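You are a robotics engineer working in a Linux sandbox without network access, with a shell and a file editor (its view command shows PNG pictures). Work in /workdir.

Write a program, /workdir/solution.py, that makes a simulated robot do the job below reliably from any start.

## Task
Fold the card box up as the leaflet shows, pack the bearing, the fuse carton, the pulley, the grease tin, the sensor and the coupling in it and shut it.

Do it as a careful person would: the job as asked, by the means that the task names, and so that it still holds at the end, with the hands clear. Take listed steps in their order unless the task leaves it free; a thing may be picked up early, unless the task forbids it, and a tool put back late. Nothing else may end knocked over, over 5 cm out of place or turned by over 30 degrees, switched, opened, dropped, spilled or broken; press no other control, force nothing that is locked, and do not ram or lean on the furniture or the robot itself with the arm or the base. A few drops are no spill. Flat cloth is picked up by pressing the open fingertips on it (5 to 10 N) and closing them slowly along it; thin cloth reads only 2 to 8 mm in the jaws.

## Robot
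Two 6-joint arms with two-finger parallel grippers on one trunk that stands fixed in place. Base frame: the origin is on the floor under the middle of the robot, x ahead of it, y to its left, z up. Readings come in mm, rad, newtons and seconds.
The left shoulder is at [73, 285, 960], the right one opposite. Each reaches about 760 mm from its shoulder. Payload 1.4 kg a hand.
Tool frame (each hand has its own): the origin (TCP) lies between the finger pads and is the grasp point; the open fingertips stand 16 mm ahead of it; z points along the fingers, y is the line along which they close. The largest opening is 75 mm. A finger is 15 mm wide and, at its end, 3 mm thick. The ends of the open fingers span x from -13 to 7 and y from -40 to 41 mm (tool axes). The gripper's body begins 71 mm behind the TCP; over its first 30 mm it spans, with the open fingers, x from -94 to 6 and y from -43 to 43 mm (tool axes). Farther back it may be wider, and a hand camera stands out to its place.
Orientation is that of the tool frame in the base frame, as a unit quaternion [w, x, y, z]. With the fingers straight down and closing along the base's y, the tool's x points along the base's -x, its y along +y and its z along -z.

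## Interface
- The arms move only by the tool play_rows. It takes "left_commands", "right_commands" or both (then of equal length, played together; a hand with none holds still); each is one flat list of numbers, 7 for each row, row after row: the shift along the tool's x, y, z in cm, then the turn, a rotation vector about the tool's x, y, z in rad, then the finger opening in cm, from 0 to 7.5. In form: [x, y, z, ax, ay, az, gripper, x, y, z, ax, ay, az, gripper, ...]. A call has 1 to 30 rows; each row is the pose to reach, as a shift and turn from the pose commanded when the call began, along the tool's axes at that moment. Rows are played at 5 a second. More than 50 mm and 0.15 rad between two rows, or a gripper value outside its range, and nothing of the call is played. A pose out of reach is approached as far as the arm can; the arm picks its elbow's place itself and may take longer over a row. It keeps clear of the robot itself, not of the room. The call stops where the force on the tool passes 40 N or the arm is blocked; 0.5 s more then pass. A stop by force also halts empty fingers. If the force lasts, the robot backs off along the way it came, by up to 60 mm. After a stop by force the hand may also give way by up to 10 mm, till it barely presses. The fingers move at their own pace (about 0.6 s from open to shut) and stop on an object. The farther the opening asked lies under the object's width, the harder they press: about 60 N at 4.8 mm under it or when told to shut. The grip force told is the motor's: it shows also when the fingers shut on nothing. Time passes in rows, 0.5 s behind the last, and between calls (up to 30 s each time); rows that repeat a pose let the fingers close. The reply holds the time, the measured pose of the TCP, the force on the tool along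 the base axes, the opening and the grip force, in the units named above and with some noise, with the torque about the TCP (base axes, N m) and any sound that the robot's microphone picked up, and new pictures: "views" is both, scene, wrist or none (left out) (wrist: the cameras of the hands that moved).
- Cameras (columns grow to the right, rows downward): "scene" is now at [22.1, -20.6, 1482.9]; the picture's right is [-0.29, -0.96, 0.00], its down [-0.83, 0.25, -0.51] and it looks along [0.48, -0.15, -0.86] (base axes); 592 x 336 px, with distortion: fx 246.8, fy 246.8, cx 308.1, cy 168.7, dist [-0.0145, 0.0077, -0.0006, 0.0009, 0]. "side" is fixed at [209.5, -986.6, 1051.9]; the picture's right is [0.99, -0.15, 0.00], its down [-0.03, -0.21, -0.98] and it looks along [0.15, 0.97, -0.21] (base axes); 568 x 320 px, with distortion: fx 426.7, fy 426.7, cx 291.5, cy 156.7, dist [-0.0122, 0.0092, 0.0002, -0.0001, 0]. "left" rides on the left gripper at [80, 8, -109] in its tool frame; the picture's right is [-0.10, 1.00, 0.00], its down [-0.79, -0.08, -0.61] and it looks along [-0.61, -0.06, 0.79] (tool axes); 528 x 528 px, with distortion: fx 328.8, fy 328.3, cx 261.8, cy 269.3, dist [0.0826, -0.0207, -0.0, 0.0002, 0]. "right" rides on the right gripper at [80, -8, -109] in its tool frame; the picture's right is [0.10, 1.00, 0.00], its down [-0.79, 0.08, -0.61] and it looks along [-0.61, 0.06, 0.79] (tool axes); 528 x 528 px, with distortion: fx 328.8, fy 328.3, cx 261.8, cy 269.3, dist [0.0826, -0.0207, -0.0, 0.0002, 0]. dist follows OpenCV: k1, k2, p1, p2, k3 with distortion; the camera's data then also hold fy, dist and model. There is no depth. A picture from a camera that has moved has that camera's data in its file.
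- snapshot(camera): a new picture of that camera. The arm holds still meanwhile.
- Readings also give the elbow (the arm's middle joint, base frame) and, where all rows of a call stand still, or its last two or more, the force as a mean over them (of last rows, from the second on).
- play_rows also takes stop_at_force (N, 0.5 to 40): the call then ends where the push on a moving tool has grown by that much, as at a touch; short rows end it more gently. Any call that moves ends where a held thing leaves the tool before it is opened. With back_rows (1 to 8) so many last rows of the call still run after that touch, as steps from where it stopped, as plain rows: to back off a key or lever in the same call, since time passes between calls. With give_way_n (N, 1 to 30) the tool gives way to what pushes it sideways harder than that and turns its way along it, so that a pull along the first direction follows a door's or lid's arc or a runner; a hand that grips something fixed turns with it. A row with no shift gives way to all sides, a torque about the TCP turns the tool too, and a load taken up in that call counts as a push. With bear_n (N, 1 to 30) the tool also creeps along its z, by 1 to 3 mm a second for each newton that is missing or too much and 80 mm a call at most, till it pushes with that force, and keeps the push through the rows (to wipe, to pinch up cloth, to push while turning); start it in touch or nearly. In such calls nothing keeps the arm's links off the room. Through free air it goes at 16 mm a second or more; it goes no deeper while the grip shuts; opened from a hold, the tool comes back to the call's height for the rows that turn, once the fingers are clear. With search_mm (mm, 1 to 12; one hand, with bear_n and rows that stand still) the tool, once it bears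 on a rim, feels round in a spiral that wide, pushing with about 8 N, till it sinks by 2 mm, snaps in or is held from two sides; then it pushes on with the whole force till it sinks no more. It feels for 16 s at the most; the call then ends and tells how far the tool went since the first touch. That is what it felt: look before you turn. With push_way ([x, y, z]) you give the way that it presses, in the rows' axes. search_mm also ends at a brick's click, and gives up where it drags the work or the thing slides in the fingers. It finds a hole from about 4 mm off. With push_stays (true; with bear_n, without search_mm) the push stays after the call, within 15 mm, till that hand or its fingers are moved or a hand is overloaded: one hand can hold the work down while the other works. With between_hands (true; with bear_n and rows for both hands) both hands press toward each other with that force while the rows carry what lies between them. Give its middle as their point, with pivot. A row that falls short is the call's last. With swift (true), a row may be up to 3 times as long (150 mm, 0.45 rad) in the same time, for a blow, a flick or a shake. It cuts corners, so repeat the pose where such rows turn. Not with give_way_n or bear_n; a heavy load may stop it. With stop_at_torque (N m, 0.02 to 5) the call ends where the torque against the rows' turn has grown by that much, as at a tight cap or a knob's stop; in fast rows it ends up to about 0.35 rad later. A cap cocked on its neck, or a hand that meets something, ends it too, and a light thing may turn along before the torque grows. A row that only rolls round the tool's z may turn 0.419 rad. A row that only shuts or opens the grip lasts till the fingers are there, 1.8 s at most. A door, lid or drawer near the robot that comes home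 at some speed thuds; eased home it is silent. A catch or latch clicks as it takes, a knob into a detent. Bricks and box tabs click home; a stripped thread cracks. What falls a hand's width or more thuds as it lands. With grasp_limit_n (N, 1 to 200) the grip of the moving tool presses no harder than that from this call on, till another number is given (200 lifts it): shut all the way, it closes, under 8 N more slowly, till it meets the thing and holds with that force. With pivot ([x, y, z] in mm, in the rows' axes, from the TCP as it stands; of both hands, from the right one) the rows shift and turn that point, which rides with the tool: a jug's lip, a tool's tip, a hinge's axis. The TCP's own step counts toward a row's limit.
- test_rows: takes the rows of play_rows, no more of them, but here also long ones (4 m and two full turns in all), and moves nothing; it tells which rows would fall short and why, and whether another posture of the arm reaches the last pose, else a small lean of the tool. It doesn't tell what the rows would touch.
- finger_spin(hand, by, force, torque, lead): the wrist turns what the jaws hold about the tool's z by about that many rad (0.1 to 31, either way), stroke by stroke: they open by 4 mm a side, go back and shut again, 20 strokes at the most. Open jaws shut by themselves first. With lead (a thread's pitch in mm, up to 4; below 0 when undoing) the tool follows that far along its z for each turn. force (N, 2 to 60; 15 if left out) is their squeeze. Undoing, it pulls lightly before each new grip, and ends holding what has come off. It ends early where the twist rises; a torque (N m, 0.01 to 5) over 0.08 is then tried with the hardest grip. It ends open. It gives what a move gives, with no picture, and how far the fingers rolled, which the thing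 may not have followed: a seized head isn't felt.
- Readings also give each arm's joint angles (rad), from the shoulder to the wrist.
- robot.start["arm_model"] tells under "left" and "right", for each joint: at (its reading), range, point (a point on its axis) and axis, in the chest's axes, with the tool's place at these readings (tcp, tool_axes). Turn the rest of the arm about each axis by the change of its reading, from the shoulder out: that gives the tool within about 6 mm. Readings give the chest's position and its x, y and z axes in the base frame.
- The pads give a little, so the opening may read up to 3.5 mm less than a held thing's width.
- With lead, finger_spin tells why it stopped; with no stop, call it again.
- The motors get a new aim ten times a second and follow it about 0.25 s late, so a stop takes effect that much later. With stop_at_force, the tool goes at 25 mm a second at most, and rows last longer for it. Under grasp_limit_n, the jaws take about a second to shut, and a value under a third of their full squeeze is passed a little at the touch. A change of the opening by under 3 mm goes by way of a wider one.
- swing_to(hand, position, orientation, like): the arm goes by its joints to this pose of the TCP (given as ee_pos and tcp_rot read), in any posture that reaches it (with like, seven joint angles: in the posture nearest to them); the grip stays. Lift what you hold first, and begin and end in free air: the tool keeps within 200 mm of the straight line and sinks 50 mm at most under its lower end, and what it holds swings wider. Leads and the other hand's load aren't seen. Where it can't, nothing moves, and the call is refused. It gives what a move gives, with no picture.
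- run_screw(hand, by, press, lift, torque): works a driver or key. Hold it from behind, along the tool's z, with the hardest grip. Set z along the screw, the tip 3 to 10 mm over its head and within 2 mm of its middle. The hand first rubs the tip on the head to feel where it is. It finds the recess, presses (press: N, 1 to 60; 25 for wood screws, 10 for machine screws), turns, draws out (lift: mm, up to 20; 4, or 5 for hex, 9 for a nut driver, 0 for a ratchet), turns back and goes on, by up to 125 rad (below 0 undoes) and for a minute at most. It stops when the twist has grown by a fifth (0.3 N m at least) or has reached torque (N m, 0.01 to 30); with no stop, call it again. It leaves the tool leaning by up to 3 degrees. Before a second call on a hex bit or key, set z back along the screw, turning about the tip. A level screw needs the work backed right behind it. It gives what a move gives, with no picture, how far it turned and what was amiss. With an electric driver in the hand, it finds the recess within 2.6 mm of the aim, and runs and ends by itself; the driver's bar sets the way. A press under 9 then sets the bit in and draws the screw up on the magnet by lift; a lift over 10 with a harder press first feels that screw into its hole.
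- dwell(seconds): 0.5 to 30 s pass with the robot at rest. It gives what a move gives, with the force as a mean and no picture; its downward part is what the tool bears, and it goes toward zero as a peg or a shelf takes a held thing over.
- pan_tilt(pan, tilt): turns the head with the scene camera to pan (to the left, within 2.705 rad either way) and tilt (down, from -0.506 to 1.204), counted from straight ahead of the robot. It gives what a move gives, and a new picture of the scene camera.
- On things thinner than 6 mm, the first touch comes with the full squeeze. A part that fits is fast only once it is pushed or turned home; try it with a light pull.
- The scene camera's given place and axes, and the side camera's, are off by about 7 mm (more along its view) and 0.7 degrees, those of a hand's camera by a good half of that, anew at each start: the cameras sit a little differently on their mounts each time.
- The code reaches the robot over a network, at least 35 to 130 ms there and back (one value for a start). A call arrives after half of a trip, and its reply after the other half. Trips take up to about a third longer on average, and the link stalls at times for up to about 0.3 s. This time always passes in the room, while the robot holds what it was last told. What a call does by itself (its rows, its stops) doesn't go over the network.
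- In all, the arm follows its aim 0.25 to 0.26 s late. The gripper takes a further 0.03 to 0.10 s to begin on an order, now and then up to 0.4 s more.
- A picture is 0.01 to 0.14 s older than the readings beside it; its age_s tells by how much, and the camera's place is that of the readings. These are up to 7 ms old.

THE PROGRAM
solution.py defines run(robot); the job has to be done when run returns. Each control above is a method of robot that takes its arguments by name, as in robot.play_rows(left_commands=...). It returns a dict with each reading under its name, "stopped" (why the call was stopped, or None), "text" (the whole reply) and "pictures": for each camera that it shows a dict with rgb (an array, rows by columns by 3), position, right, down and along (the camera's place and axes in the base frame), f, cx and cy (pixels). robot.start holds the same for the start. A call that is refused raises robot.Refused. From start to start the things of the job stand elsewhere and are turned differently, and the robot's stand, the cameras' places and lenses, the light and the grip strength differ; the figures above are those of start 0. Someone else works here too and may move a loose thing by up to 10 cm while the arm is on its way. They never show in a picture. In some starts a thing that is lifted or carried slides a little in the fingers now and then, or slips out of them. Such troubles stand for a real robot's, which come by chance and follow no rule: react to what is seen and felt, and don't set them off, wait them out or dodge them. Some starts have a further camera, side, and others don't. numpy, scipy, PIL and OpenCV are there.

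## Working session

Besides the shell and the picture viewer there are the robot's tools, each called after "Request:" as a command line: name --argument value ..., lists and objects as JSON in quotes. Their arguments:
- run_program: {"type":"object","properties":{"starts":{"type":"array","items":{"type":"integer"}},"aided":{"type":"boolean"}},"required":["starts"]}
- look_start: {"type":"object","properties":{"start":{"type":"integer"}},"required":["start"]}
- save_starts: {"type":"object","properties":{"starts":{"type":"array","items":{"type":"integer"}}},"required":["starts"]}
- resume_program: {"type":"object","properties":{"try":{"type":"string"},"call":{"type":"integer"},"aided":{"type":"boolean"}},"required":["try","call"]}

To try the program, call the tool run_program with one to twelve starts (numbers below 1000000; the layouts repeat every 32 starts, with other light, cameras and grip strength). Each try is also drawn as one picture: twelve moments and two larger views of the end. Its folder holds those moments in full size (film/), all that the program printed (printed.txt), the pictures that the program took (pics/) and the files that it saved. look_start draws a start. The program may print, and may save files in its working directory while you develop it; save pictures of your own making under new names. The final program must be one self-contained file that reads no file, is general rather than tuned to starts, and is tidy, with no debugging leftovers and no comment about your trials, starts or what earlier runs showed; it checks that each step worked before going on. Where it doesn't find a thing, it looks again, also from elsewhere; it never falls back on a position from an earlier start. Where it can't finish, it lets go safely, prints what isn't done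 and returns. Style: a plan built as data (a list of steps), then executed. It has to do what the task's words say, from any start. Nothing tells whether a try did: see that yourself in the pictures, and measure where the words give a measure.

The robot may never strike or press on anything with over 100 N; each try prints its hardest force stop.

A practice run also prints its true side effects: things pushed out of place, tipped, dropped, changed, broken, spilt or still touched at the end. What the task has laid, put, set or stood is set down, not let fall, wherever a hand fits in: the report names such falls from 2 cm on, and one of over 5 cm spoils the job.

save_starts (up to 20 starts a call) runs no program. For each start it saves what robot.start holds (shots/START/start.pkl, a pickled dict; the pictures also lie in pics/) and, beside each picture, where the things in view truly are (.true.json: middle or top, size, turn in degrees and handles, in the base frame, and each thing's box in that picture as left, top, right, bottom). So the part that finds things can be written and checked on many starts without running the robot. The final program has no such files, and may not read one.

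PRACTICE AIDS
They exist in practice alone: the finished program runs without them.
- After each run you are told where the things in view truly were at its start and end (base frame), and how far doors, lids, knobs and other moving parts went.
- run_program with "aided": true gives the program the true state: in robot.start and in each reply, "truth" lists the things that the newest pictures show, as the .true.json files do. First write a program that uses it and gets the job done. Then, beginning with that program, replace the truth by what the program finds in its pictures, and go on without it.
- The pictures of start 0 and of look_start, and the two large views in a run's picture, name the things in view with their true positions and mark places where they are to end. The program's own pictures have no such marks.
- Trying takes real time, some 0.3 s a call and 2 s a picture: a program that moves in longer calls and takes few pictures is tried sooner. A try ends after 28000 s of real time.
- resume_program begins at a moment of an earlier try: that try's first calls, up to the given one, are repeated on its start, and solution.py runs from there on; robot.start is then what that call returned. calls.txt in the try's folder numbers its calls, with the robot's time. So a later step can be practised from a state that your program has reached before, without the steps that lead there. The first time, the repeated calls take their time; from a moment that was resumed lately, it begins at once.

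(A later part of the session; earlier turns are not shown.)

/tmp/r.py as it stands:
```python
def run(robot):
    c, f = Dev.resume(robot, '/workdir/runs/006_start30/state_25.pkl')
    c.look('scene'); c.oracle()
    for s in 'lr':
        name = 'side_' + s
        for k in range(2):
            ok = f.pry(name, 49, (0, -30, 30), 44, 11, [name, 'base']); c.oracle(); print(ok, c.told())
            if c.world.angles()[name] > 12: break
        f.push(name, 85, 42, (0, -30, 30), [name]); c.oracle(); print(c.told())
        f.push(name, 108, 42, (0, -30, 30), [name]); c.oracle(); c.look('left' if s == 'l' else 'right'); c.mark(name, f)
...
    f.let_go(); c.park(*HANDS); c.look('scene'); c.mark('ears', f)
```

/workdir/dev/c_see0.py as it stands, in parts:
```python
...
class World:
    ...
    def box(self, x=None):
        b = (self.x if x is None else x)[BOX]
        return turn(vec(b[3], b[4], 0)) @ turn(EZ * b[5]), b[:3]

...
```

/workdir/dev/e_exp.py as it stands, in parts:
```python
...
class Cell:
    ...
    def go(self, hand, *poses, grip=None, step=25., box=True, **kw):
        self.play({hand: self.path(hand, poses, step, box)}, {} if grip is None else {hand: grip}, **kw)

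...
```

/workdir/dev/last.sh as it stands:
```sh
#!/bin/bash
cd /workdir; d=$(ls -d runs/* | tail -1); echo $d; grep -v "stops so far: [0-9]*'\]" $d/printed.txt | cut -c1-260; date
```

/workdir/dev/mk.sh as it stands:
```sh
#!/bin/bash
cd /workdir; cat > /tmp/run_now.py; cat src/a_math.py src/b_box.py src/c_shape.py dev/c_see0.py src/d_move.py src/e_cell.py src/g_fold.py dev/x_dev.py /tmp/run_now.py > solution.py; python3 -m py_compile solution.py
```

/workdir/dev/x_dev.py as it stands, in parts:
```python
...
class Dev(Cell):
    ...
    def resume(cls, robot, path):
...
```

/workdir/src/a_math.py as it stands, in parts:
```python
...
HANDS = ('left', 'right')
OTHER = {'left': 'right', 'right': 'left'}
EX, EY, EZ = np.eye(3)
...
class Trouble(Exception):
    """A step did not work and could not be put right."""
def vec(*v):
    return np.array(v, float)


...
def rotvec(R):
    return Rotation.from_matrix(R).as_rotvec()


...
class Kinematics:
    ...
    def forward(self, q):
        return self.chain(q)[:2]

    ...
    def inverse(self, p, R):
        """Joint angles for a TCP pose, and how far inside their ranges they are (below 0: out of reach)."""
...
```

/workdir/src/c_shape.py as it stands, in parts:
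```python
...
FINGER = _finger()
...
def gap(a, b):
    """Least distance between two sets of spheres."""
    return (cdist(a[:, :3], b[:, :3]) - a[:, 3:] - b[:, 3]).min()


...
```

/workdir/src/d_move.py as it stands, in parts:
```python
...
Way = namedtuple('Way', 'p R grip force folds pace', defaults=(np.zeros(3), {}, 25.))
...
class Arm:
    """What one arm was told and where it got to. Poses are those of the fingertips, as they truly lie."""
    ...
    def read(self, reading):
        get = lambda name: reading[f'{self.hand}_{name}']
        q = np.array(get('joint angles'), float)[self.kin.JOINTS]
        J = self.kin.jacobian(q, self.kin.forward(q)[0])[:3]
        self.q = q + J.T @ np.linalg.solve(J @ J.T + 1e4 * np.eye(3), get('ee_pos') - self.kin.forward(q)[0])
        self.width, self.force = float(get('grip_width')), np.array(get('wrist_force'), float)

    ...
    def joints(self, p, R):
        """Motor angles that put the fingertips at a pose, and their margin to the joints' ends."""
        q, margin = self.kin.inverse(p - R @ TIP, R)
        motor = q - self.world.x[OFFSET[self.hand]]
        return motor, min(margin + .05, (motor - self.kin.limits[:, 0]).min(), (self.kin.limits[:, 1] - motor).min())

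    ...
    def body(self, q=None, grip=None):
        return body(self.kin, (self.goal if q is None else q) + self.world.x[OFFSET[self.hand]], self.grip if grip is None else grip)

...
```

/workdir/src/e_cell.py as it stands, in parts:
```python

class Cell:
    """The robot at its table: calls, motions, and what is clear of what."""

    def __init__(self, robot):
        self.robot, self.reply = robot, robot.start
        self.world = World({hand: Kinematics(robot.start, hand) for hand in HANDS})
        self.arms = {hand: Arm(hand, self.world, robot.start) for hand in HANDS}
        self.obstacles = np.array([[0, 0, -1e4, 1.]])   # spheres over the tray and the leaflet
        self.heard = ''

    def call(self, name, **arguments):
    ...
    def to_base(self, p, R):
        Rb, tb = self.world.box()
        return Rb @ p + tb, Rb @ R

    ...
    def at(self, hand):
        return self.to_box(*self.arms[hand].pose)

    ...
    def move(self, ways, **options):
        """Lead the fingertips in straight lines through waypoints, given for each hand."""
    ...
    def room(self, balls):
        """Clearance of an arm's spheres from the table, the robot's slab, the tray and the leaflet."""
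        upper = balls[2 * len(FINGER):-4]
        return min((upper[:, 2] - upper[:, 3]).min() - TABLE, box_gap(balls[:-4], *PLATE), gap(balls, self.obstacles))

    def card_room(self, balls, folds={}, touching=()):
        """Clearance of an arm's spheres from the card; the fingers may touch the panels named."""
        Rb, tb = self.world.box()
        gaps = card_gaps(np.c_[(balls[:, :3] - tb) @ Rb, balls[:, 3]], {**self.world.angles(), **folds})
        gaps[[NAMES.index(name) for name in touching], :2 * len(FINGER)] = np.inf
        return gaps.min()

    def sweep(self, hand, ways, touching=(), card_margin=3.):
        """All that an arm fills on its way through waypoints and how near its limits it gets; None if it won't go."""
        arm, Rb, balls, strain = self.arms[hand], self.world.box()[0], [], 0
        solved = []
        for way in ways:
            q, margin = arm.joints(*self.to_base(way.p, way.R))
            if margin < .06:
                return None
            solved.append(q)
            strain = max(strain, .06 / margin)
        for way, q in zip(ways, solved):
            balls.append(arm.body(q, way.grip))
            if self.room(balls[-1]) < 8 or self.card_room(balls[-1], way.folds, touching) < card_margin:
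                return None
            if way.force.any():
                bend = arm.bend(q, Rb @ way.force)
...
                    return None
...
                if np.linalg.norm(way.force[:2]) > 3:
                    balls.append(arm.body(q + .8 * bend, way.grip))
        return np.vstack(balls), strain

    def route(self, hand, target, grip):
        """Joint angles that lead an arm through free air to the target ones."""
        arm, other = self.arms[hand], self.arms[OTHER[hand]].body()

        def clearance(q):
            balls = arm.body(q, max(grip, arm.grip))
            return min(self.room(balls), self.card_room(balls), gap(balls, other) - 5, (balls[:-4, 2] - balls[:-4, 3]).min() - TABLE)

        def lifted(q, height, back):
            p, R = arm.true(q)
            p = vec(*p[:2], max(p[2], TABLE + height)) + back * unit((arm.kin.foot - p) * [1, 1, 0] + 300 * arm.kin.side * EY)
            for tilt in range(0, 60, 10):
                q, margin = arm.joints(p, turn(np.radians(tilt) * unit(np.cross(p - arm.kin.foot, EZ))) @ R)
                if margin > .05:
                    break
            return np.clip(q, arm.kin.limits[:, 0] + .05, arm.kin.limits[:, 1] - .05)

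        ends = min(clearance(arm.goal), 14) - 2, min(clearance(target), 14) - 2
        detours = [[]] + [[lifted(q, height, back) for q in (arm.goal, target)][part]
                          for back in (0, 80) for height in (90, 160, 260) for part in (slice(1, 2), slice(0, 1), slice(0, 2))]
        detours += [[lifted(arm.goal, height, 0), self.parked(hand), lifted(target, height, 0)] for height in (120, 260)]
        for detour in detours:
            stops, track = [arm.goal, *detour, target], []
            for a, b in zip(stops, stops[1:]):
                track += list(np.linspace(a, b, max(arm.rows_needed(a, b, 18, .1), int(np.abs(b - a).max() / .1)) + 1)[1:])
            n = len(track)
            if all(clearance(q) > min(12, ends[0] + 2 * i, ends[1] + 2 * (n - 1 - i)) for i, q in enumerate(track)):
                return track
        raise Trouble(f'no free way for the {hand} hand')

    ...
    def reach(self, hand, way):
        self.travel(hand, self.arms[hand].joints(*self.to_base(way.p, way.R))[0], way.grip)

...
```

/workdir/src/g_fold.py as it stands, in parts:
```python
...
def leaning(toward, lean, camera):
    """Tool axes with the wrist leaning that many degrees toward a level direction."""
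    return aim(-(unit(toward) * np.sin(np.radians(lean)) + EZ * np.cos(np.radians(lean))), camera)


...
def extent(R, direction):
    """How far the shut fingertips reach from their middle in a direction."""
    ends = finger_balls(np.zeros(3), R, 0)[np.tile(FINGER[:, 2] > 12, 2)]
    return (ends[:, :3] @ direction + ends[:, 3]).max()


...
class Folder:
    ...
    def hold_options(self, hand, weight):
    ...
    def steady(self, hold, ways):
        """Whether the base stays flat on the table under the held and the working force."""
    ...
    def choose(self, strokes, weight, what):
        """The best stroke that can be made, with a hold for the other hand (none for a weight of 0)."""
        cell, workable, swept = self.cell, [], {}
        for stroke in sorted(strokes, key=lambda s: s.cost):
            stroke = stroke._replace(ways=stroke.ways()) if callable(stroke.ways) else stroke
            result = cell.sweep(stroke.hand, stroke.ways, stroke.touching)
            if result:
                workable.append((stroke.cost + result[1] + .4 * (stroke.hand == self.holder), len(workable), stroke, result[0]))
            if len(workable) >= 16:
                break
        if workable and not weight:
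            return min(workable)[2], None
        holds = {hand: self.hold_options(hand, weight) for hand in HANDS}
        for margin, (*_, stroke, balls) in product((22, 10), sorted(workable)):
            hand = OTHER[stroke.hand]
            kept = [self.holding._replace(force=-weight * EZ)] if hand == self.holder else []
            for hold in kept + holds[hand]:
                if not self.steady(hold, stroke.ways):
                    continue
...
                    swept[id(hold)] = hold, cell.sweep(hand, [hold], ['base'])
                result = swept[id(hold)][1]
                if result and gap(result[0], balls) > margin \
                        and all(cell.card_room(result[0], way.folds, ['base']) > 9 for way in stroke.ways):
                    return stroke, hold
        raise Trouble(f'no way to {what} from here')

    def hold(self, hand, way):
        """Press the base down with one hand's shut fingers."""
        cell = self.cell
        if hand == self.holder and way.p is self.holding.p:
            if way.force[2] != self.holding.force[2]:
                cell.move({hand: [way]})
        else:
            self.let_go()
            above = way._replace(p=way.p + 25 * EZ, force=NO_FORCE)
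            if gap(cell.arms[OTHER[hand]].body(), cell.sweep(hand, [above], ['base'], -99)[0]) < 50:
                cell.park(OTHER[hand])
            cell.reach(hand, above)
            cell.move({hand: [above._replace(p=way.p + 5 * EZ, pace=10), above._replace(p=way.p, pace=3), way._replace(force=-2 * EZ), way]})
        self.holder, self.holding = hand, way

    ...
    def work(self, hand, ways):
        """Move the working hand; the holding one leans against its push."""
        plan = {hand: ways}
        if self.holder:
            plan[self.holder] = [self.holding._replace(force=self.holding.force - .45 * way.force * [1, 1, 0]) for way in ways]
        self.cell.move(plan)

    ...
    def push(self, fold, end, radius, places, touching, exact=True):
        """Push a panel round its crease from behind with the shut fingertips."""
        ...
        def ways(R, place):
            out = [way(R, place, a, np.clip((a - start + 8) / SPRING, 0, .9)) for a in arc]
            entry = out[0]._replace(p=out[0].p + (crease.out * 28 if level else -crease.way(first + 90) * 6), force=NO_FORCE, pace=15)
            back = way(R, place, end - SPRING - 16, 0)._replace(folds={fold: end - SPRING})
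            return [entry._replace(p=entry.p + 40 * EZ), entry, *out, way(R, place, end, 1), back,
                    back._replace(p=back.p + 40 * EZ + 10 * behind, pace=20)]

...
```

```bash
cd /workdir; cat > /tmp/patch.py <<'EOF'
_rows = Arm.rows; LOG = {}
def rows(self, commands):
    LOG[self.hand] = [body(self.kin, c[:6], c[6]) for c in commands]; LOG[self.hand + 'm'] = body(self.kin, self.q, self.grip)
    if self.hand == 'right' and len(LOG.get('left', [])) == len(commands):
        print('cmd-cmd', np.array([gap(a, b) for a, b in zip(LOG['left'], LOG['right'])])[:8], 'cmd-meas', np.array([gap(a, LOG['rightm']) for a in LOG['left']])[:8], np.array([gap(a, LOG['leftm']) for a in LOG['right']])[:8])
        D = cdist(LOG['left'][2][:, :3], LOG['right'][2][:, :3]) - LOG['left'][2][:, 3:] - LOG['right'][2][:, 3]; print(np.unravel_index(D.argmin(), D.shape), 2 * len(FINGER))
    return _rows(self, commands)
Arm.rows = rows
EOF
cat /tmp/patch.py /tmp/r.py | dev/mk.sh; python3 dev/fake.py 30 2>&1 | head -9 | cut -c1-300
```

```text
> lift the side_l: left cost 0.00 p [-123.7    0.     2.8] z [ 11.3   0.  -99.4] x [   0. -100.    0.] hold [28.   0.   3.8] [-15.5  13.8 -97.8] [  4.7 -98.8 -14.7] 1.3s
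cmd-cmd [65.6 66.1 67.2 73.  55.2 41.9 29.2 17.4] cmd-meas [64.3 65.1 62.7 57.8 46.  40.5 33.8 22.3] [65.6 65.6 65.6 65.6 63.4 60.3 56.8 53.3]
(np.int64(78), np.int64(98)) 70
cmd-cmd [ 11.7   4.5   0.2  -0.8  -2.1  -3.6  -7.1 -10.7] cmd-meas [18.7 14.3  9.8  8.8  7.6  6.4  5.4  4.6] [50.4 50.4 50.4 50.4 50.4 50.4 50.4 50.4]
(np.int64(78), np.int64(98)) 70
 31 pried left at [-102.8   -0.8   36.9] err [-0.9 -0.8  0. ] felt [ 8.2 -0.   1.5] {}
cmd-cmd [11.5 32.  50.3 59.7 69.5] cmd-meas [21.3 33.6 51.7 61.7 71.6] [35.1 38.9 39.2 39.6 40. ]
(np.int64(66), np.int64(98)) 70
True {}
```

```bash
cd /workdir; python3 - <<'EOF'
s=open('src/e_cell.py').read()
a=s.index("    def sweep("); b=s.index("    def route(")
s=s[:a]+'''    def sweep(self, hand, ways, touching=(), card_margin=3.):
        """What an arm fills on its way through waypoints, truly and as commanded; None if it won't go."""
        arm, Rb, solved, balls, commanded, strain = self.arms[hand], self.world.box()[0], [], [], [], 0
        for way in ways:
            q, margin = arm.joints(*self.to_base(way.p, way.R))
            if margin < .06:
                return None
            solved.append(q)
            strain = max(strain, .06 / margin)
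        for way, q in zip(ways, solved):
            balls.append(arm.body(q, way.grip))
            if self.room(balls[-1]) < 8 or self.card_room(balls[-1], way.folds, touching) < card_margin:
                return None
            bend = arm.bend(q, Rb @ way.force)
            if np.abs(bend).max() > .26 or arm.kin.inverse(*arm.kin.forward(q + bend))[1] < .02:
                return None
            strain = max(strain, np.abs(bend).max() / .2)
            commanded.append(body(arm.kin, q + bend, way.grip))
        return Sweep(np.vstack(balls), np.vstack(commanded), strain)

'''+s[b:]
s=s.replace("\n\nclass Cell:","\n\nSweep = namedtuple('Sweep', 'balls commanded strain')\n\n\nclass Cell:",1)
open('src/e_cell.py','w').write(s)
s=open('src/g_fold.py').read()
a=s.index("        cell, workable, swept = "); b=s.index("    def hold(self")
s=s[:a]+'''        cell, workable, swept = self.cell, [], {}
        for stroke in sorted(strokes, key=lambda s: s.cost):
            stroke = stroke._replace(ways=stroke.ways()) if callable(stroke.ways) else stroke
            sweep = cell.sweep(stroke.hand, stroke.ways, stroke.touching)
            if sweep:
                workable.append((stroke.cost + sweep.strain + .4 * (stroke.hand == self.holder), len(workable), stroke, sweep))
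            if len(workable) >= 16:
                break
        if workable and not weight:
            return min(workable)[2], None
        holds = {hand: self.hold_options(hand, weight) for hand in HANDS}
        if self.holder:
            holds[self.holder].insert(0, self.holding._replace(force=-weight * EZ))
        for margin, (*_, stroke, sweep) in product((22, 10), sorted(workable)):
            hand = OTHER[stroke.hand]
            hardest = max(stroke.ways, key=lambda way: np.linalg.norm(way.force[:2]))
            for hold in holds[hand]:
                if not self.steady(hold, stroke.ways):
                    continue
                if id(hold) not in swept:
                    swept[id(hold)] = cell.sweep(hand, [hold, self.braced(hold, hardest)], ['base'])
                held = swept[id(hold)]
                if held and gap(held.balls, sweep.balls) > margin and gap(held.commanded, sweep.commanded) > 8 \\
                        and all(cell.card_room(held.balls, way.folds, ['base']) > 9 for way in stroke.ways):
                    return stroke, hold
        raise Trouble(f'no way to {what} from here')

    @staticmethod
    def braced(hold, way):
        """The hold, leaning against the working hand's push."""
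        return hold._replace(force=hold.force - .4 * way.force * [1, 1, 0])

'''+s[b:]
s=s.replace("[self.holding._replace(force=self.holding.force - .45 * way.force * [1, 1, 0]) for way in ways]","[self.braced(self.holding, way) for way in ways]")
s=s.replace("cell.sweep(hand, [above], ['base'], -99)[0]","cell.sweep(hand, [way], ['base'], -99).balls")
s=s.replace('''        """Move the working hand; the holding one leans against its push."""\n''','')
open('src/g_fold.py','w').write(s)
EOF
dev/mk.sh < /tmp/r.py;  python3 dev/fake.py 30 2>&1 | grep '^>\|cpu\|Tro\|Err' | cut -c1-400
```

```text
    t = time.time(); G['run'](Fake()); print('cpu', time.time() - t)
    raise Trouble(f'no way to {what} from here')
<run_path>.Trouble: no way to lift the side_l from here
```

Request:
resume_program --try "006_start30" --call 25 --aided true

```text
start 30: the program crashed; ended at 61 s after 1 calls; force stops 0; side effects: none; picture: runs/017_start30/film.png
truly, at the start (base frame, mm): card box middle [422.0, 59.0, 741.0], turned -92.0 degrees; bearing middle [550.0, -186.0, 752.0], turned 177.0 degrees; card box inside top [424.0, 59.0, 743.0], turned -92.0 degrees; fuse carton middle [461.0, -174.0, 753.0], turned 168.0 degrees; pulley middle [539.0, -265.0, 754.0], turned 172.0 degrees; grease tin middle [450.0, -253.0, 753.0], turned -176.0 degrees; sensor middle [524.0, -344.0, 753.0], turned 175.0 degrees; coupling middle [439.0, -332.0, 755.0], turned 172.0 degrees; card box inner wall middle [265.0, 65.0, 741.0], turned to 0.0 degrees (shut 90.0, open 0.0); card box wall top middle [293.0, 64.0, 741.0], turned to -0.0 degrees (shut 90.0, open 0.0); card box front wall middle [321.0, 63.0, 741.0], turned to -0.0 degrees (shut 90.0, open 0.0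); card box right front ear middle [316.0, -53.0, 741.0], turned to -0.0 degrees (shut 90.0, open 0.0); card box right side middle [418.0, -57.0, 741.0], turned to 0.0 degrees (shut 90.0, open 0.0); card box left front ear middle [323.0, 179.0, 741.0], turned to -0.0 degrees (shut 90.0, open 0.0); spares tray middle [495.0, -259.0, 746.0], turned 172.0 degrees; card box left side middle [426.0, 176.0, 741.0], turned to 0.0 degrees (shut 90.0, open 0.0)
truly, at the end (base frame, mm): card box middle [422.0, 59.0, 741.0], turned -92.0 degrees; bearing middle [550.0, -186.0, 752.0], turned 177.0 degrees; card box inside top [424.0, 59.0, 743.0], turned -92.0 degrees; fuse carton middle [461.0, -174.0, 753.0], turned 168.0 degrees; pulley middle [539.0, -265.0, 754.0], turned 172.0 degrees; grease tin middle [450.0, -253.0, 753.0], turned -176.0 degrees; sensor middle [524.0, -344.0, 753.0], turned 175.0 degrees; coupling middle [439.0, -332.0, 755.0], turned 172.0 degrees; spares tray middle [495.0, -259.0, 746.0], turned 172.0 degrees; card box left front ear middle [323.0, 179.0, 741.0], turned to -0.0 degrees (shut 90.0, open 0.0); card box left side middle [426.0, 176.0, 741.0], turned to 0.0 degrees (shut 90.0, open 0.0); card box leaflet middle [645.0, 556.0, 873.0], turned -70.0 degrees
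truly, parts that move: card box inner wall turns from 90 (shut) to 0 (open) degrees: 0 at the start, 0 to 0 on the way, 0 at the end; card box wall top turns from 90 (shut) to 0 (open) degrees: -0 at the start, -0 to -0 on the way, -0 at the end; card box front wall turns from 90 (shut) to 0 (open) degrees: -0 at the start, -0 to -0 on the way, -0 at the end; card box right front ear turns from 90 (shut) to 0 (open) degrees: -0 at the start, -0 to -0 on the way, -0 at the end; card box right side turns from 90 (shut) to 0 (open) degrees: 0 at the start, 0 to 0 on the way, 0 at the end; card box left front ear turns from 90 (shut) to 0 (open) degrees: -0 at the start, -0 to -0 on the way, -0 at the end; card box left side turns from 90 (shut) to 0 (open) degrees: 0 at the start, 0 to 0 on the way, 0 at the end
{'l ik': 25, 'l ok': 17, 'r ik': 42}
Traceback (most recent call last):
  File "solution.py", line 1042, in run
    ok = f.pry(name, 49, (0, -30, 30), 44, 11, [name, 'base']); c.oracle(); print(ok, c.told())
  File "solution.py", line 869, in pry
    _, hand, ways, *_ = self.begin(strokes, 20, f'lift the {fold}')
                        ~~~~~~~~~~^^^^^^^^^^^^^^^^^^^^^^^^^^^^^^^^^
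  File "solution.py", line 837, in begin
    stroke, hold = self.choose(strokes, weight, what)
                   ~~~~~~~~~~~^^^^^^^^^^^^^^^^^^^^^^^
  File "solution.py", line 1011, in choose
    try: s, h = super().choose(strokes, weight, what)
                ~~~~~~~~~~~~~~^^^^^^^^^^^^^^^^^^^^^^^
  File "solution.py", line 808, in choose
    raise Trouble(f'no way to {what} from here')
<run_path>.Trouble: no way to lift the side_l from here
```

```bash
cd /workdir; dev/last.sh
```

```text
runs/017_start30
{'l ik': 25, 'l ok': 17, 'r ik': 42}
Traceback (most recent call last):
  File "solution.py", line 1042, in run
    ok = f.pry(name, 49, (0, -30, 30), 44, 11, [name, 'base']); c.oracle(); print(ok, c.told())
  File "solution.py", line 869, in pry
    _, hand, ways, *_ = self.begin(strokes, 20, f'lift the {fold}')
                        ~~~~~~~~~~^^^^^^^^^^^^^^^^^^^^^^^^^^^^^^^^^
  File "solution.py", line 837, in begin
    stroke, hold = self.choose(strokes, weight, what)
                   ~~~~~~~~~~~^^^^^^^^^^^^^^^^^^^^^^^
  File "solution.py", line 1011, in choose
    try: s, h = super().choose(strokes, weight, what)
                ~~~~~~~~~~~~~~^^^^^^^^^^^^^^^^^^^^^^^
  File "solution.py", line 808, in choose
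    raise Trouble(f'no way to {what} from here')
<run_path>.Trouble: no way to lift the side_l from here
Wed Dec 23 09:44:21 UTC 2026
```

```bash
cd /workdir; dev/mk.sh <<'EOF'
def run(robot):
    c, f = Dev.resume(robot, '/workdir/runs/006_start30/state_25.pkl'); h = 'right'
    for R, label in ((leaning(EX, 32, -EY), 'side32'), (leaning(vec(.6, -.8, 0), 30, vec(.6, -.8, 0)), 'back30'), (leaning(EX, 5, -EY), 'upright')):
        w = Way(vec(0, 0, 3 + extent(R, -EZ)), R, 0.)
        c.reach(h, w._replace(p=w.p + 25 * EZ)); c.move({h: [w._replace(pace=6)]})
        try:
            for F in (8, 12, 14, 16, 18, 20, 22, 24, 26, 28, 31):
                c.move({h: [w._replace(force=-F * EZ)]}); a = c.arms[h]; (p0, R0), (p1, R1) = a.kin.forward(a.told), a.kin.forward(a.q)
                print(label, F, 'dp', round(np.linalg.norm(p1 - p0)), 'dR', round(np.linalg.norm(rotvec(R0.T @ R1)), 3), 'dq', (a.told - a.q) * 100, 'at', c.at(h)[0], a.force)
            c.move({h: [w]})
        except Trouble as e: print('TROUBLE', F, e)
        c.move({h: [w._replace(p=w.p + 40 * EZ)]})
EOF
```

```text
(no output)
```

Request:
resume_program --try "006_start30" --call 25 --aided true

```text
start 30: the program ran to its end; ended at 100 s after 37 calls; force stops 0; side effects: none; picture: runs/018_start30/film.png
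truly, at the start (base frame, mm): card box middle [422.0, 59.0, 741.0], turned -92.0 degrees; bearing middle [550.0, -186.0, 752.0], turned 177.0 degrees; card box inside top [424.0, 59.0, 743.0], turned -92.0 degrees; fuse carton middle [461.0, -174.0, 753.0], turned 168.0 degrees; pulley middle [539.0, -265.0, 754.0], turned 172.0 degrees; grease tin middle [450.0, -253.0, 753.0], turned -176.0 degrees; sensor middle [524.0, -344.0, 753.0], turned 175.0 degrees; coupling middle [439.0, -332.0, 755.0], turned 172.0 degrees; card box inner wall middle [265.0, 65.0, 741.0], turned to 0.0 degrees (shut 90.0, open 0.0); card box wall top middle [293.0, 64.0, 741.0], turned to -0.0 degrees (shut 90.0, open 0.0); card box front wall middle [321.0, 63.0, 741.0], turned to -0.0 degrees (shut 90.0, open 0.0); card box right front ear middle [316.0, -53.0, 741.0], turned to -0.0 degrees (shut 90.0, open 0.0); card box right side middle [418.0, -57.0, 741.0], turned to 0.0 degrees (shut 90.0, open 0.0); card box left front ear middle [323.0, 179.0, 741.0], turned to -0.0 degrees (shut 90.0, open 0.0); spares tray middle [495.0, -259.0, 746.0], turned 172.0 degrees; card box left side middle [426.0, 176.0, 741.0], turned to 0.0 degrees (shut 90.0, open 0.0)
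truly, at the end (base frame, mm): card box middle [424.0, 66.0, 741.0], turned -92.0 degrees; card box inside top [426.0, 66.0, 743.0], turned -92.0 degrees; grease tin middle [450.0, -253.0, 753.0], turned -176.0 degrees; sensor middle [524.0, -344.0, 753.0], turned 175.0 degrees; coupling middle [439.0, -332.0, 755.0], turned 172.0 degrees; card box front wall middle [323.0, 70.0, 742.0], turned to 0.0 degrees (shut 90.0, open 0.0); card box back wall middle [526.0, 62.0, 741.0], turned to 0.0 degrees (shut 90.0, open 0.0); card box right side middle [420.0, -50.0, 742.0], turned to 0.0 degrees (shut 90.0, open 0.0); card box wall top middle [295.0, 71.0, 742.0], turned to -0.0 degrees (shut 90.0, open 0.0); card box left side middle [429.0, 182.0, 742.0], turned to 0.0 degrees (shut 90.0, open 0.0); card box right front ear middle [317.0, -46.0, 742.0], turned to 0.0 degrees (shut 90.0, open 0.0); card box right back ear middle [520.0, -54.0, 742.0], turned to 0.0 degrees (shut 90.0, open 0.0); card box inner wall middle [268.0, 72.0, 742.0], turned to -0.0 degrees (shut 90.0, open 0.0); card box left front ear middle [327.0, 186.0, 742.0], turned to 0.0 degrees (shut 90.0, open 0.0); card box left back ear middle [530.0, 178.0, 742.0], turned to 0.0 degrees (shut 90.0, open 0.0); card box lid middle [622.0, 58.0, 741.0], turned to -0.0 degrees (shut 90.0, open 0.0)
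truly, parts that move: card box inner wall turns from 90 (shut) to 0 (open) degrees: 0 at the start, 0 to 0 on the way, -0 at the end; card box wall top turns from 90 (shut) to 0 (open) degrees: -0 at the start, -0 to -0 on the way, -0 at the end; card box front wall turns from 90 (shut) to 0 (open) degrees: -0 at the start, -0 to -0 on the way, 0 at the end; card box right front ear turns from 90 (shut) to 0 (open) degrees: -0 at the start, -0 to -0 on the way, 0 at the end; card box right side turns from 90 (shut) to 0 (open) degrees: 0 at the start, 0 to 0 on the way, 0 at the end; card box left front ear turns from 90 (shut) to 0 (open) degrees: -0 at the start, -0 to -0 on the way, 0 at the end; card box left side turns from 90 (shut) to 0 (open) degrees: 0 at the start, 0 to 0 on the way, 0 at the end; card box back wall turns from 90 (shut) to 0 (open) degrees: -0 at the start, -0 to -0 on the way, 0 at the end
dp 151 dR 0.446 dq [ 0.1 15.4  8.4 15.5 23.9 -5.7] at [  4.7 -11.9  -8.2] [ 3.3  2.1 25. ]
side32 28 dp 160 dR 0.477 dq [-0.2 16.   9.1 16.8 25.9 -6.3] at [  3.6 -15.6 -11.1] [ 1.   0.7 25.2]
   !! 38 ['stopped in row 1 (right hand): the arm was blocked (hand on something outside); the commanded pose is now the measured one']
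TROUBLE 31 stopped in row 1 (right hand): the arm was blocked (hand on something outside); the commanded pose is now the measured one
back30 8 dp 62 dR 0.153 dq [-0.8  5.   6.2  4.  -2.5  0. ] at [-0.2 -4.9  2.6] [-1.4  1.1 16.1]
back30 12 dp 88 dR 0.236 dq [-0.8  7.3  7.3  8.8 -2.7  0. ] at [ 0.6 -5.5  0.9] [-2.1 -0.2 20.7]
back30 14 dp 98 dR 0.268 dq [-0.9  8.4  7.6 10.7 -2.8 -0.2] at [ 2.5 -8.2 -1.6] [-1.2  0.5 22. ]
back30 16 dp 111 dR 0.308 dq [-1.   9.5  8.3 12.9 -2.7 -0.2] at [ 2.8 -9.3 -2.6] [ 0.1  0.6 22.1]
back30 18 dp 124 dR 0.348 dq [-1.  10.6  9.1 14.9 -2.6 -0.3] at [  2.7 -10.   -3.1] [-1.   1.3 24.4]
back30 20 dp 136 dR 0.39 dq [-1.1 11.6  9.8 17.4 -2.7 -0.3] at [  2.6 -10.7  -4.4] [-1.3  0.8 24.5]
back30 22 dp 145 dR 0.421 dq [-1.2 11.9 10.4 19.7 -2.9 -0.4] at [  4.5 -12.8  -9.3] [-1.   0.4 25.6]
   !! 49 ['stopped in row 1 (right hand): the arm was blocked (hand on something outside); the commanded pose is now the measured one']
TROUBLE 24 stopped in row 1 (right hand): the arm was blocked (hand on something outside); the commanded pose is now the measured one
upright 8 dp 37 dR 0.053 dq [-0.9  5.4  2.5 -5.1  4.3  0.2] at [  7.9 -16.5  -0.9] [ 2.2  0.8 14.4]
upright 12 dp 53 dR 0.092 dq [-0.6  7.4  4.2 -4.9  6.2  0.1] at [  8.9 -15.8  -2.4] [ 2.6  1.4 17.1]
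upright 14 dp 60 dR 0.113 dq [-0.5  8.5  4.6 -4.6  7.5 -0. ] at [  9.6 -16.4  -3.5] [-2.5 -3.4 18.7]
upright 16 dp 68 dR 0.132 dq [-0.6  9.9  4.3 -3.9  8.2 -0.2] at [ 10.2 -17.4  -4.7] [ 3.2  3.4 20.9]
upright 18 dp 77 dR 0.155 dq [-0.6 11.   5.1 -3.8  9.3 -0.3] at [ 10.1 -17.4  -5. ] [ 0.4  2.5 22.6]
upright 20 dp 85 dR 0.175 dq [-0.9 12.7  4.6 -2.9 10.  -0.5] at [  9.6 -19.5  -6.1] [-2.1 -0.9 24.1]
upright 22 dp 93 dR 0.196 dq [-0.6 13.7  5.2 -2.7 11.1 -0.6] at [ 10.9 -18.8  -6.9] [ 0.8  2.1 25.6]
upright 24 dp 102 dR 0.219 dq [-0.8 14.6  6.5 -2.7 12.1 -0.8] at [ 10.  -19.   -7.4] [ 3.6  4.1 28.5]
   !! 61 ['stopped in row 1 (right hand): the arm was blocked (hand on something outside); the commanded pose is now the measured one']
TROUBLE 26 stopped in row 1 (right hand): the arm was blocked (hand on something outside); the commanded pose is now the measured one
```

```bash
cd /workdir; dev/last.sh
```

```text
runs/018_start30
side32 8 dp 51 dR 0.135 dq [ 0.1  5.8  2.7  3.7  6.6 -1.4] at [ 0.6 -6.7  0.1] [ 1.5 -0.5  7.7]
side32 12 dp 74 dR 0.203 dq [ 0.2  7.9  4.1  6.3 10.5 -2.4] at [ 1.9 -7.1 -1.8] [-0.9  0.  12.7]
side32 14 dp 85 dR 0.236 dq [ 0.   8.9  4.9  7.2 12.3 -2.8] at [ 1.6 -8.6 -2.6] [-0.4  0.  14.2]
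side32 16 dp 97 dR 0.272 dq [ 0.1 10.   5.6  8.6 14.2 -3.3] at [ 2.  -8.6 -3.2] [ 1.9  1.1 16.3]
side32 18 dp 108 dR 0.306 dq [-0.1 11.   6.3  9.9 16.2 -3.8] at [  1.1 -10.7  -4.2] [ 1.7  0.8 18.6]
side32 20 dp 119 dR 0.341 dq [-0.2 12.1  6.9 11.2 18.1 -4.3] at [  1.2 -11.7  -4.9] [ 1.1 -0.8 20.1]
side32 22 dp 129 dR 0.373 dq [-0.1 13.2  7.1 12.6 20.  -4.9] at [  3.2 -12.3  -6.6] [ 2.3  0.8 21.6]
side32 24 dp 140 dR 0.409 dq [-0.3 14.2  7.7 14.1 22.  -5.4] at [  2.1 -14.5  -7.8] [ 0.   1.1 22.7]
side32 26 dp 151 dR 0.446 dq [ 0.1 15.4  8.4 15.5 23.9 -5.7] at [  4.7 -11.9  -8.2] [ 3.3  2.1 25. ]
side32 28 dp 160 dR 0.477 dq [-0.2 16.   9.1 16.8 25.9 -6.3] at [  3.6 -15.6 -11.1] [ 1.   0.7 25.2]
   !! 38 ['stopped in row 1 (right hand): the arm was blocked (hand on something outside); the commanded pose is now the measured one']
TROUBLE 31 stopped in row 1 (right hand): the arm was blocked (hand on something outside); the commanded pose is now the measured one
back30 8 dp 62 dR 0.153 dq [-0.8  5.   6.2  4.  -2.5  0. ] at [-0.2 -4.9  2.6] [-1.4  1.1 16.1]
back30 12 dp 88 dR 0.236 dq [-0.8  7.3  7.3  8.8 -2.7  0. ] at [ 0.6 -5.5  0.9] [-2.1 -0.2 20.7]
back30 14 dp 98 dR 0.268 dq [-0.9  8.4  7.6 10.7 -2.8 -0.2] at [ 2.5 -8.2 -1.6] [-1.2  0.5 22. ]
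back30 16 dp 111 dR 0.308 dq [-1.   9.5  8.3 12.9 -2.7 -0.2] at [ 2.8 -9.3 -2.6] [ 0.1  0.6 22.1]
back30 18 dp 124 dR 0.348 dq [-1.  10.6  9.1 14.9 -2.6 -0.3] at [  2.7 -10.   -3.1] [-1.   1.3 24.4]
back30 20 dp 136 dR 0.39 dq [-1.1 11.6  9.8 17.4 -2.7 -0.3] at [  2.6 -10.7  -4.4] [-1.3  0.8 24.5]
back30 22 dp 145 dR 0.421 dq [-1.2 11.9 10.4 19.7 -2.9 -0.4] at [  4.5 -12.8  -9.3] [-1.   0.4 25.6]
   !! 49 ['stopped in row 1 (right hand): the arm was blocked (hand on something outside); the commanded pose is now the measured one']
TROUBLE 24 stopped in row 1 (right hand): the arm was blocked (hand on something outside); the commanded pose is now the measured one
upright 8 dp 37 dR 0.053 dq [-0.9  5.4  2.5 -5.1  4.3  0.2] at [  7.9 -16.5  -0.9] [ 2.2  0.8 14.4]
upright 12 dp 53 dR 0.092 dq [-0.6  7.4  4.2 -4.9  6.2  0.1] at [  8.9 -15.8  -2.4] [ 2.6  1.4 17.1]
upright 14 dp 60 dR 0.113 dq [-0.5  8.5  4.6 -4.6  7.5 -0. ] at [  9.6 -16.4  -3.5] [-2.5 -3.4 18.7]
upright 16 dp 68 dR 0.132 dq [-0.6  9.9  4.3 -3.9  8.2 -0.2] at [ 10.2 -17.4  -4.7] [ 3.2  3.4 20.9]
upright 18 dp 77 dR 0.155 dq [-0.6 11.   5.1 -3.8  9.3 -0.3] at [ 10.1 -17.4  -5. ] [ 0.4  2.5 22.6]
upright 20 dp 85 dR 0.175 dq [-0.9 12.7  4.6 -2.9 10.  -0.5] at [  9.6 -19.5  -6.1] [-2.1 -0.9 24.1]
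upright 22 dp 93 dR 0.196 dq [-0.6 13.7  5.2 -2.7 11.1 -0.6] at [ 10.9 -18.8  -6.9] [ 0.8  2.1 25.6]
upright 24 dp 102 dR 0.219 dq [-0.8 14.6  6.5 -2.7 12.1 -0.8] at [ 10.  -19.   -7.4] [ 3.6  4.1 28.5]
   !! 61 ['stopped in row 1 (right hand): the arm was blocked (hand on something outside); the commanded pose is now the measured one']
TROUBLE 26 stopped in row 1 (right hand): the arm was blocked (hand on something outside); the commanded pose is now the measured one
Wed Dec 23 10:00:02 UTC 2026
```

```bash
cd /workdir && ls -la . src dev runs | head -120 && wc -l src/*.py dev/*.py && cat /tmp/r.py
```

```text
.:
total 88
drwxr-xr-x  9 agent agent  4096 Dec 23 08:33 .
drwxr-xr-x 22 root  root   4096 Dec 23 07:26 ..
drwxr-xr-x  2 agent agent  4096 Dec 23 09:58 __pycache__
drwxr-xr-x  2 agent agent  4096 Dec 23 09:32 dev
drwxr-xr-x  2 agent agent  4096 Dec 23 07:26 pics
drwxr-xr-x 18 agent agent  4096 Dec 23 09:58 runs
drwxr-xr-x 34 agent agent  4096 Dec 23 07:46 shots
-rw-r--r--  1 agent agent 52605 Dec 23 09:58 solution.py
drwxr-xr-x  2 agent agent  4096 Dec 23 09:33 src
drwxr-xr-x  3 agent agent  4096 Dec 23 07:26 start0

dev:
total 100
drwxr-xr-x 2 agent agent  4096 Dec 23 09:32 .
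drwxr-xr-x 9 agent agent  4096 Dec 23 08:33 ..
-rw-r--r-- 1 agent agent   487 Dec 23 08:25 an1.py
-rw-r--r-- 1 agent agent   656 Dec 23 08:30 an2.py
-rw-r--r-- 1 agent agent  3430 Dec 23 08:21 base0.py
-rw-r--r-- 1 agent agent  9973 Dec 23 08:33 c_see0.py
-rw-r--r-- 1 agent agent  2282 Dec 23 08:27 cal1.py
-rw-r--r-- 1 agent agent 11789 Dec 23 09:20 e_exp.py
-rw-r--r-- 1 agent agent  1662 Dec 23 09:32 fake.py
-rw-r--r-- 1 agent agent  3937 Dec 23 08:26 flat.py
-rw-r--r-- 1 agent agent  1023 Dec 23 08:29 grip.py
-rwxr-xr-x 1 agent agent   132 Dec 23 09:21 last.sh
-rw-r--r-- 1 agent agent   338 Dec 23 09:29 lib.py
-rwxr-xr-x 1 agent agent   228 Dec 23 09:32 mk.sh
-rw-r--r-- 1 agent agent   694 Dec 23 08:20 mont.py
-rw-r--r-- 1 agent agent  1146 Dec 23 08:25 ortho0.py
-rw-r--r-- 1 agent agent  1928 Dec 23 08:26 ortho1.py
-rw-r--r-- 1 agent agent  1686 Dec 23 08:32 t_kin.py
-rw-r--r-- 1 agent agent   949 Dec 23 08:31 tips.py
-rw-r--r-- 1 agent agent  6056 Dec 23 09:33 x_dev.py

runs:
total 72
drwxr-xr-x 18 agent agent 4096 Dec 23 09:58 .
drwxr-xr-x  9 agent agent 4096 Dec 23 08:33 ..
drwxr-xr-x  4 agent agent 4096 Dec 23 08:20 003_start3
drwxr-xr-x  4 agent agent 4096 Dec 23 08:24 004_start3
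drwxr-xr-x  4 agent agent 4096 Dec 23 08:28 005_start3
drwxr-xr-x  4 agent agent 4096 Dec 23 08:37 006_start30
drwxr-xr-x  4 agent agent 4096 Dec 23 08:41 007_start30
drwxr-xr-x  4 agent agent 4096 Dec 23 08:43 008_start30
drwxr-xr-x  4 agent agent 4096 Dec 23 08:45 009_start30
drwxr-xr-x  4 agent agent 4096 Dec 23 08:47 010_start30
drwxr-xr-x  4 agent agent 4096 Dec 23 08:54 011_start30
drwxr-xr-x  4 agent agent 4096 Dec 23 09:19 012_start30
drwxr-xr-x  4 agent agent 4096 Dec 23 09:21 013_start30
drwxr-xr-x  4 agent agent 4096 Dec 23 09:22 014_start30
drwxr-xr-x  4 agent agent 4096 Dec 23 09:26 015_start30
drwxr-xr-x  4 agent agent 4096 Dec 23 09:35 016_start30
drwxr-xr-x  4 agent agent 4096 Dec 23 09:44 017_start30
drwxr-xr-x  3 agent agent 4096 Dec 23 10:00 018_start30

src:
total 56
drwxr-xr-x 2 agent agent  4096 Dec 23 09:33 .
drwxr-xr-x 9 agent agent  4096 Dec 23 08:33 ..
-rw-r--r-- 1 agent agent  4916 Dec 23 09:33 a_math.py
-rw-r--r-- 1 agent agent  4185 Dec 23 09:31 b_box.py
-rw-r--r-- 1 agent agent  2164 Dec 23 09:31 c_shape.py
-rw-r--r-- 1 agent agent  4079 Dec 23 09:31 d_move.py
-rw-r--r-- 1 agent agent  8585 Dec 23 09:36 e_cell.py
-rw-r--r-- 1 agent agent 11738 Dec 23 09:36 g_fold.py
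  132 src/a_math.py
  102 src/b_box.py
   44 src/c_shape.py
   83 src/d_move.py
  164 src/e_cell.py
  221 src/g_fold.py
   11 dev/an1.py
   13 dev/an2.py
   67 dev/base0.py
  187 dev/c_see0.py
   37 dev/cal1.py
  221 dev/e_exp.py
   27 dev/fake.py
   60 dev/flat.py
   19 dev/grip.py
    8 dev/lib.py
   17 dev/mont.py
   20 dev/ortho0.py
   27 dev/ortho1.py
   31 dev/t_kin.py
   14 dev/tips.py
  102 dev/x_dev.py
 1607 total
def run(robot):
    c, f = Dev.resume(robot, '/workdir/runs/006_start30/state_25.pkl')
    c.look('scene'); c.oracle()
    for s in 'lr':
        name = 'side_' + s
        for k in range(2):
            ok = f.pry(name, 49, (0, -30, 30), 44, 11, [name, 'base']); c.oracle(); print(ok, c.told())
            if c.world.angles()[name] > 12: break
        f.push(name, 85, 42, (0, -30, 30), [name]); c.oracle(); print(c.told())
        f.push(name, 108, 42, (0, -30, 30), [name]); c.oracle(); c.look('left' if s == 'l' else 'right'); c.mark(name, f)
    for name, place in (('ear_br', 117), ('ear_fr', 117), ('ear_fl', -117), ('ear_bl', -117)):
        f.push(name, 102, 42, (place,), [name]); c.oracle(); print(c.told())
    f.let_go(); c.park(*HANDS); c.look('scene'); c.mark('ears', f)
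```

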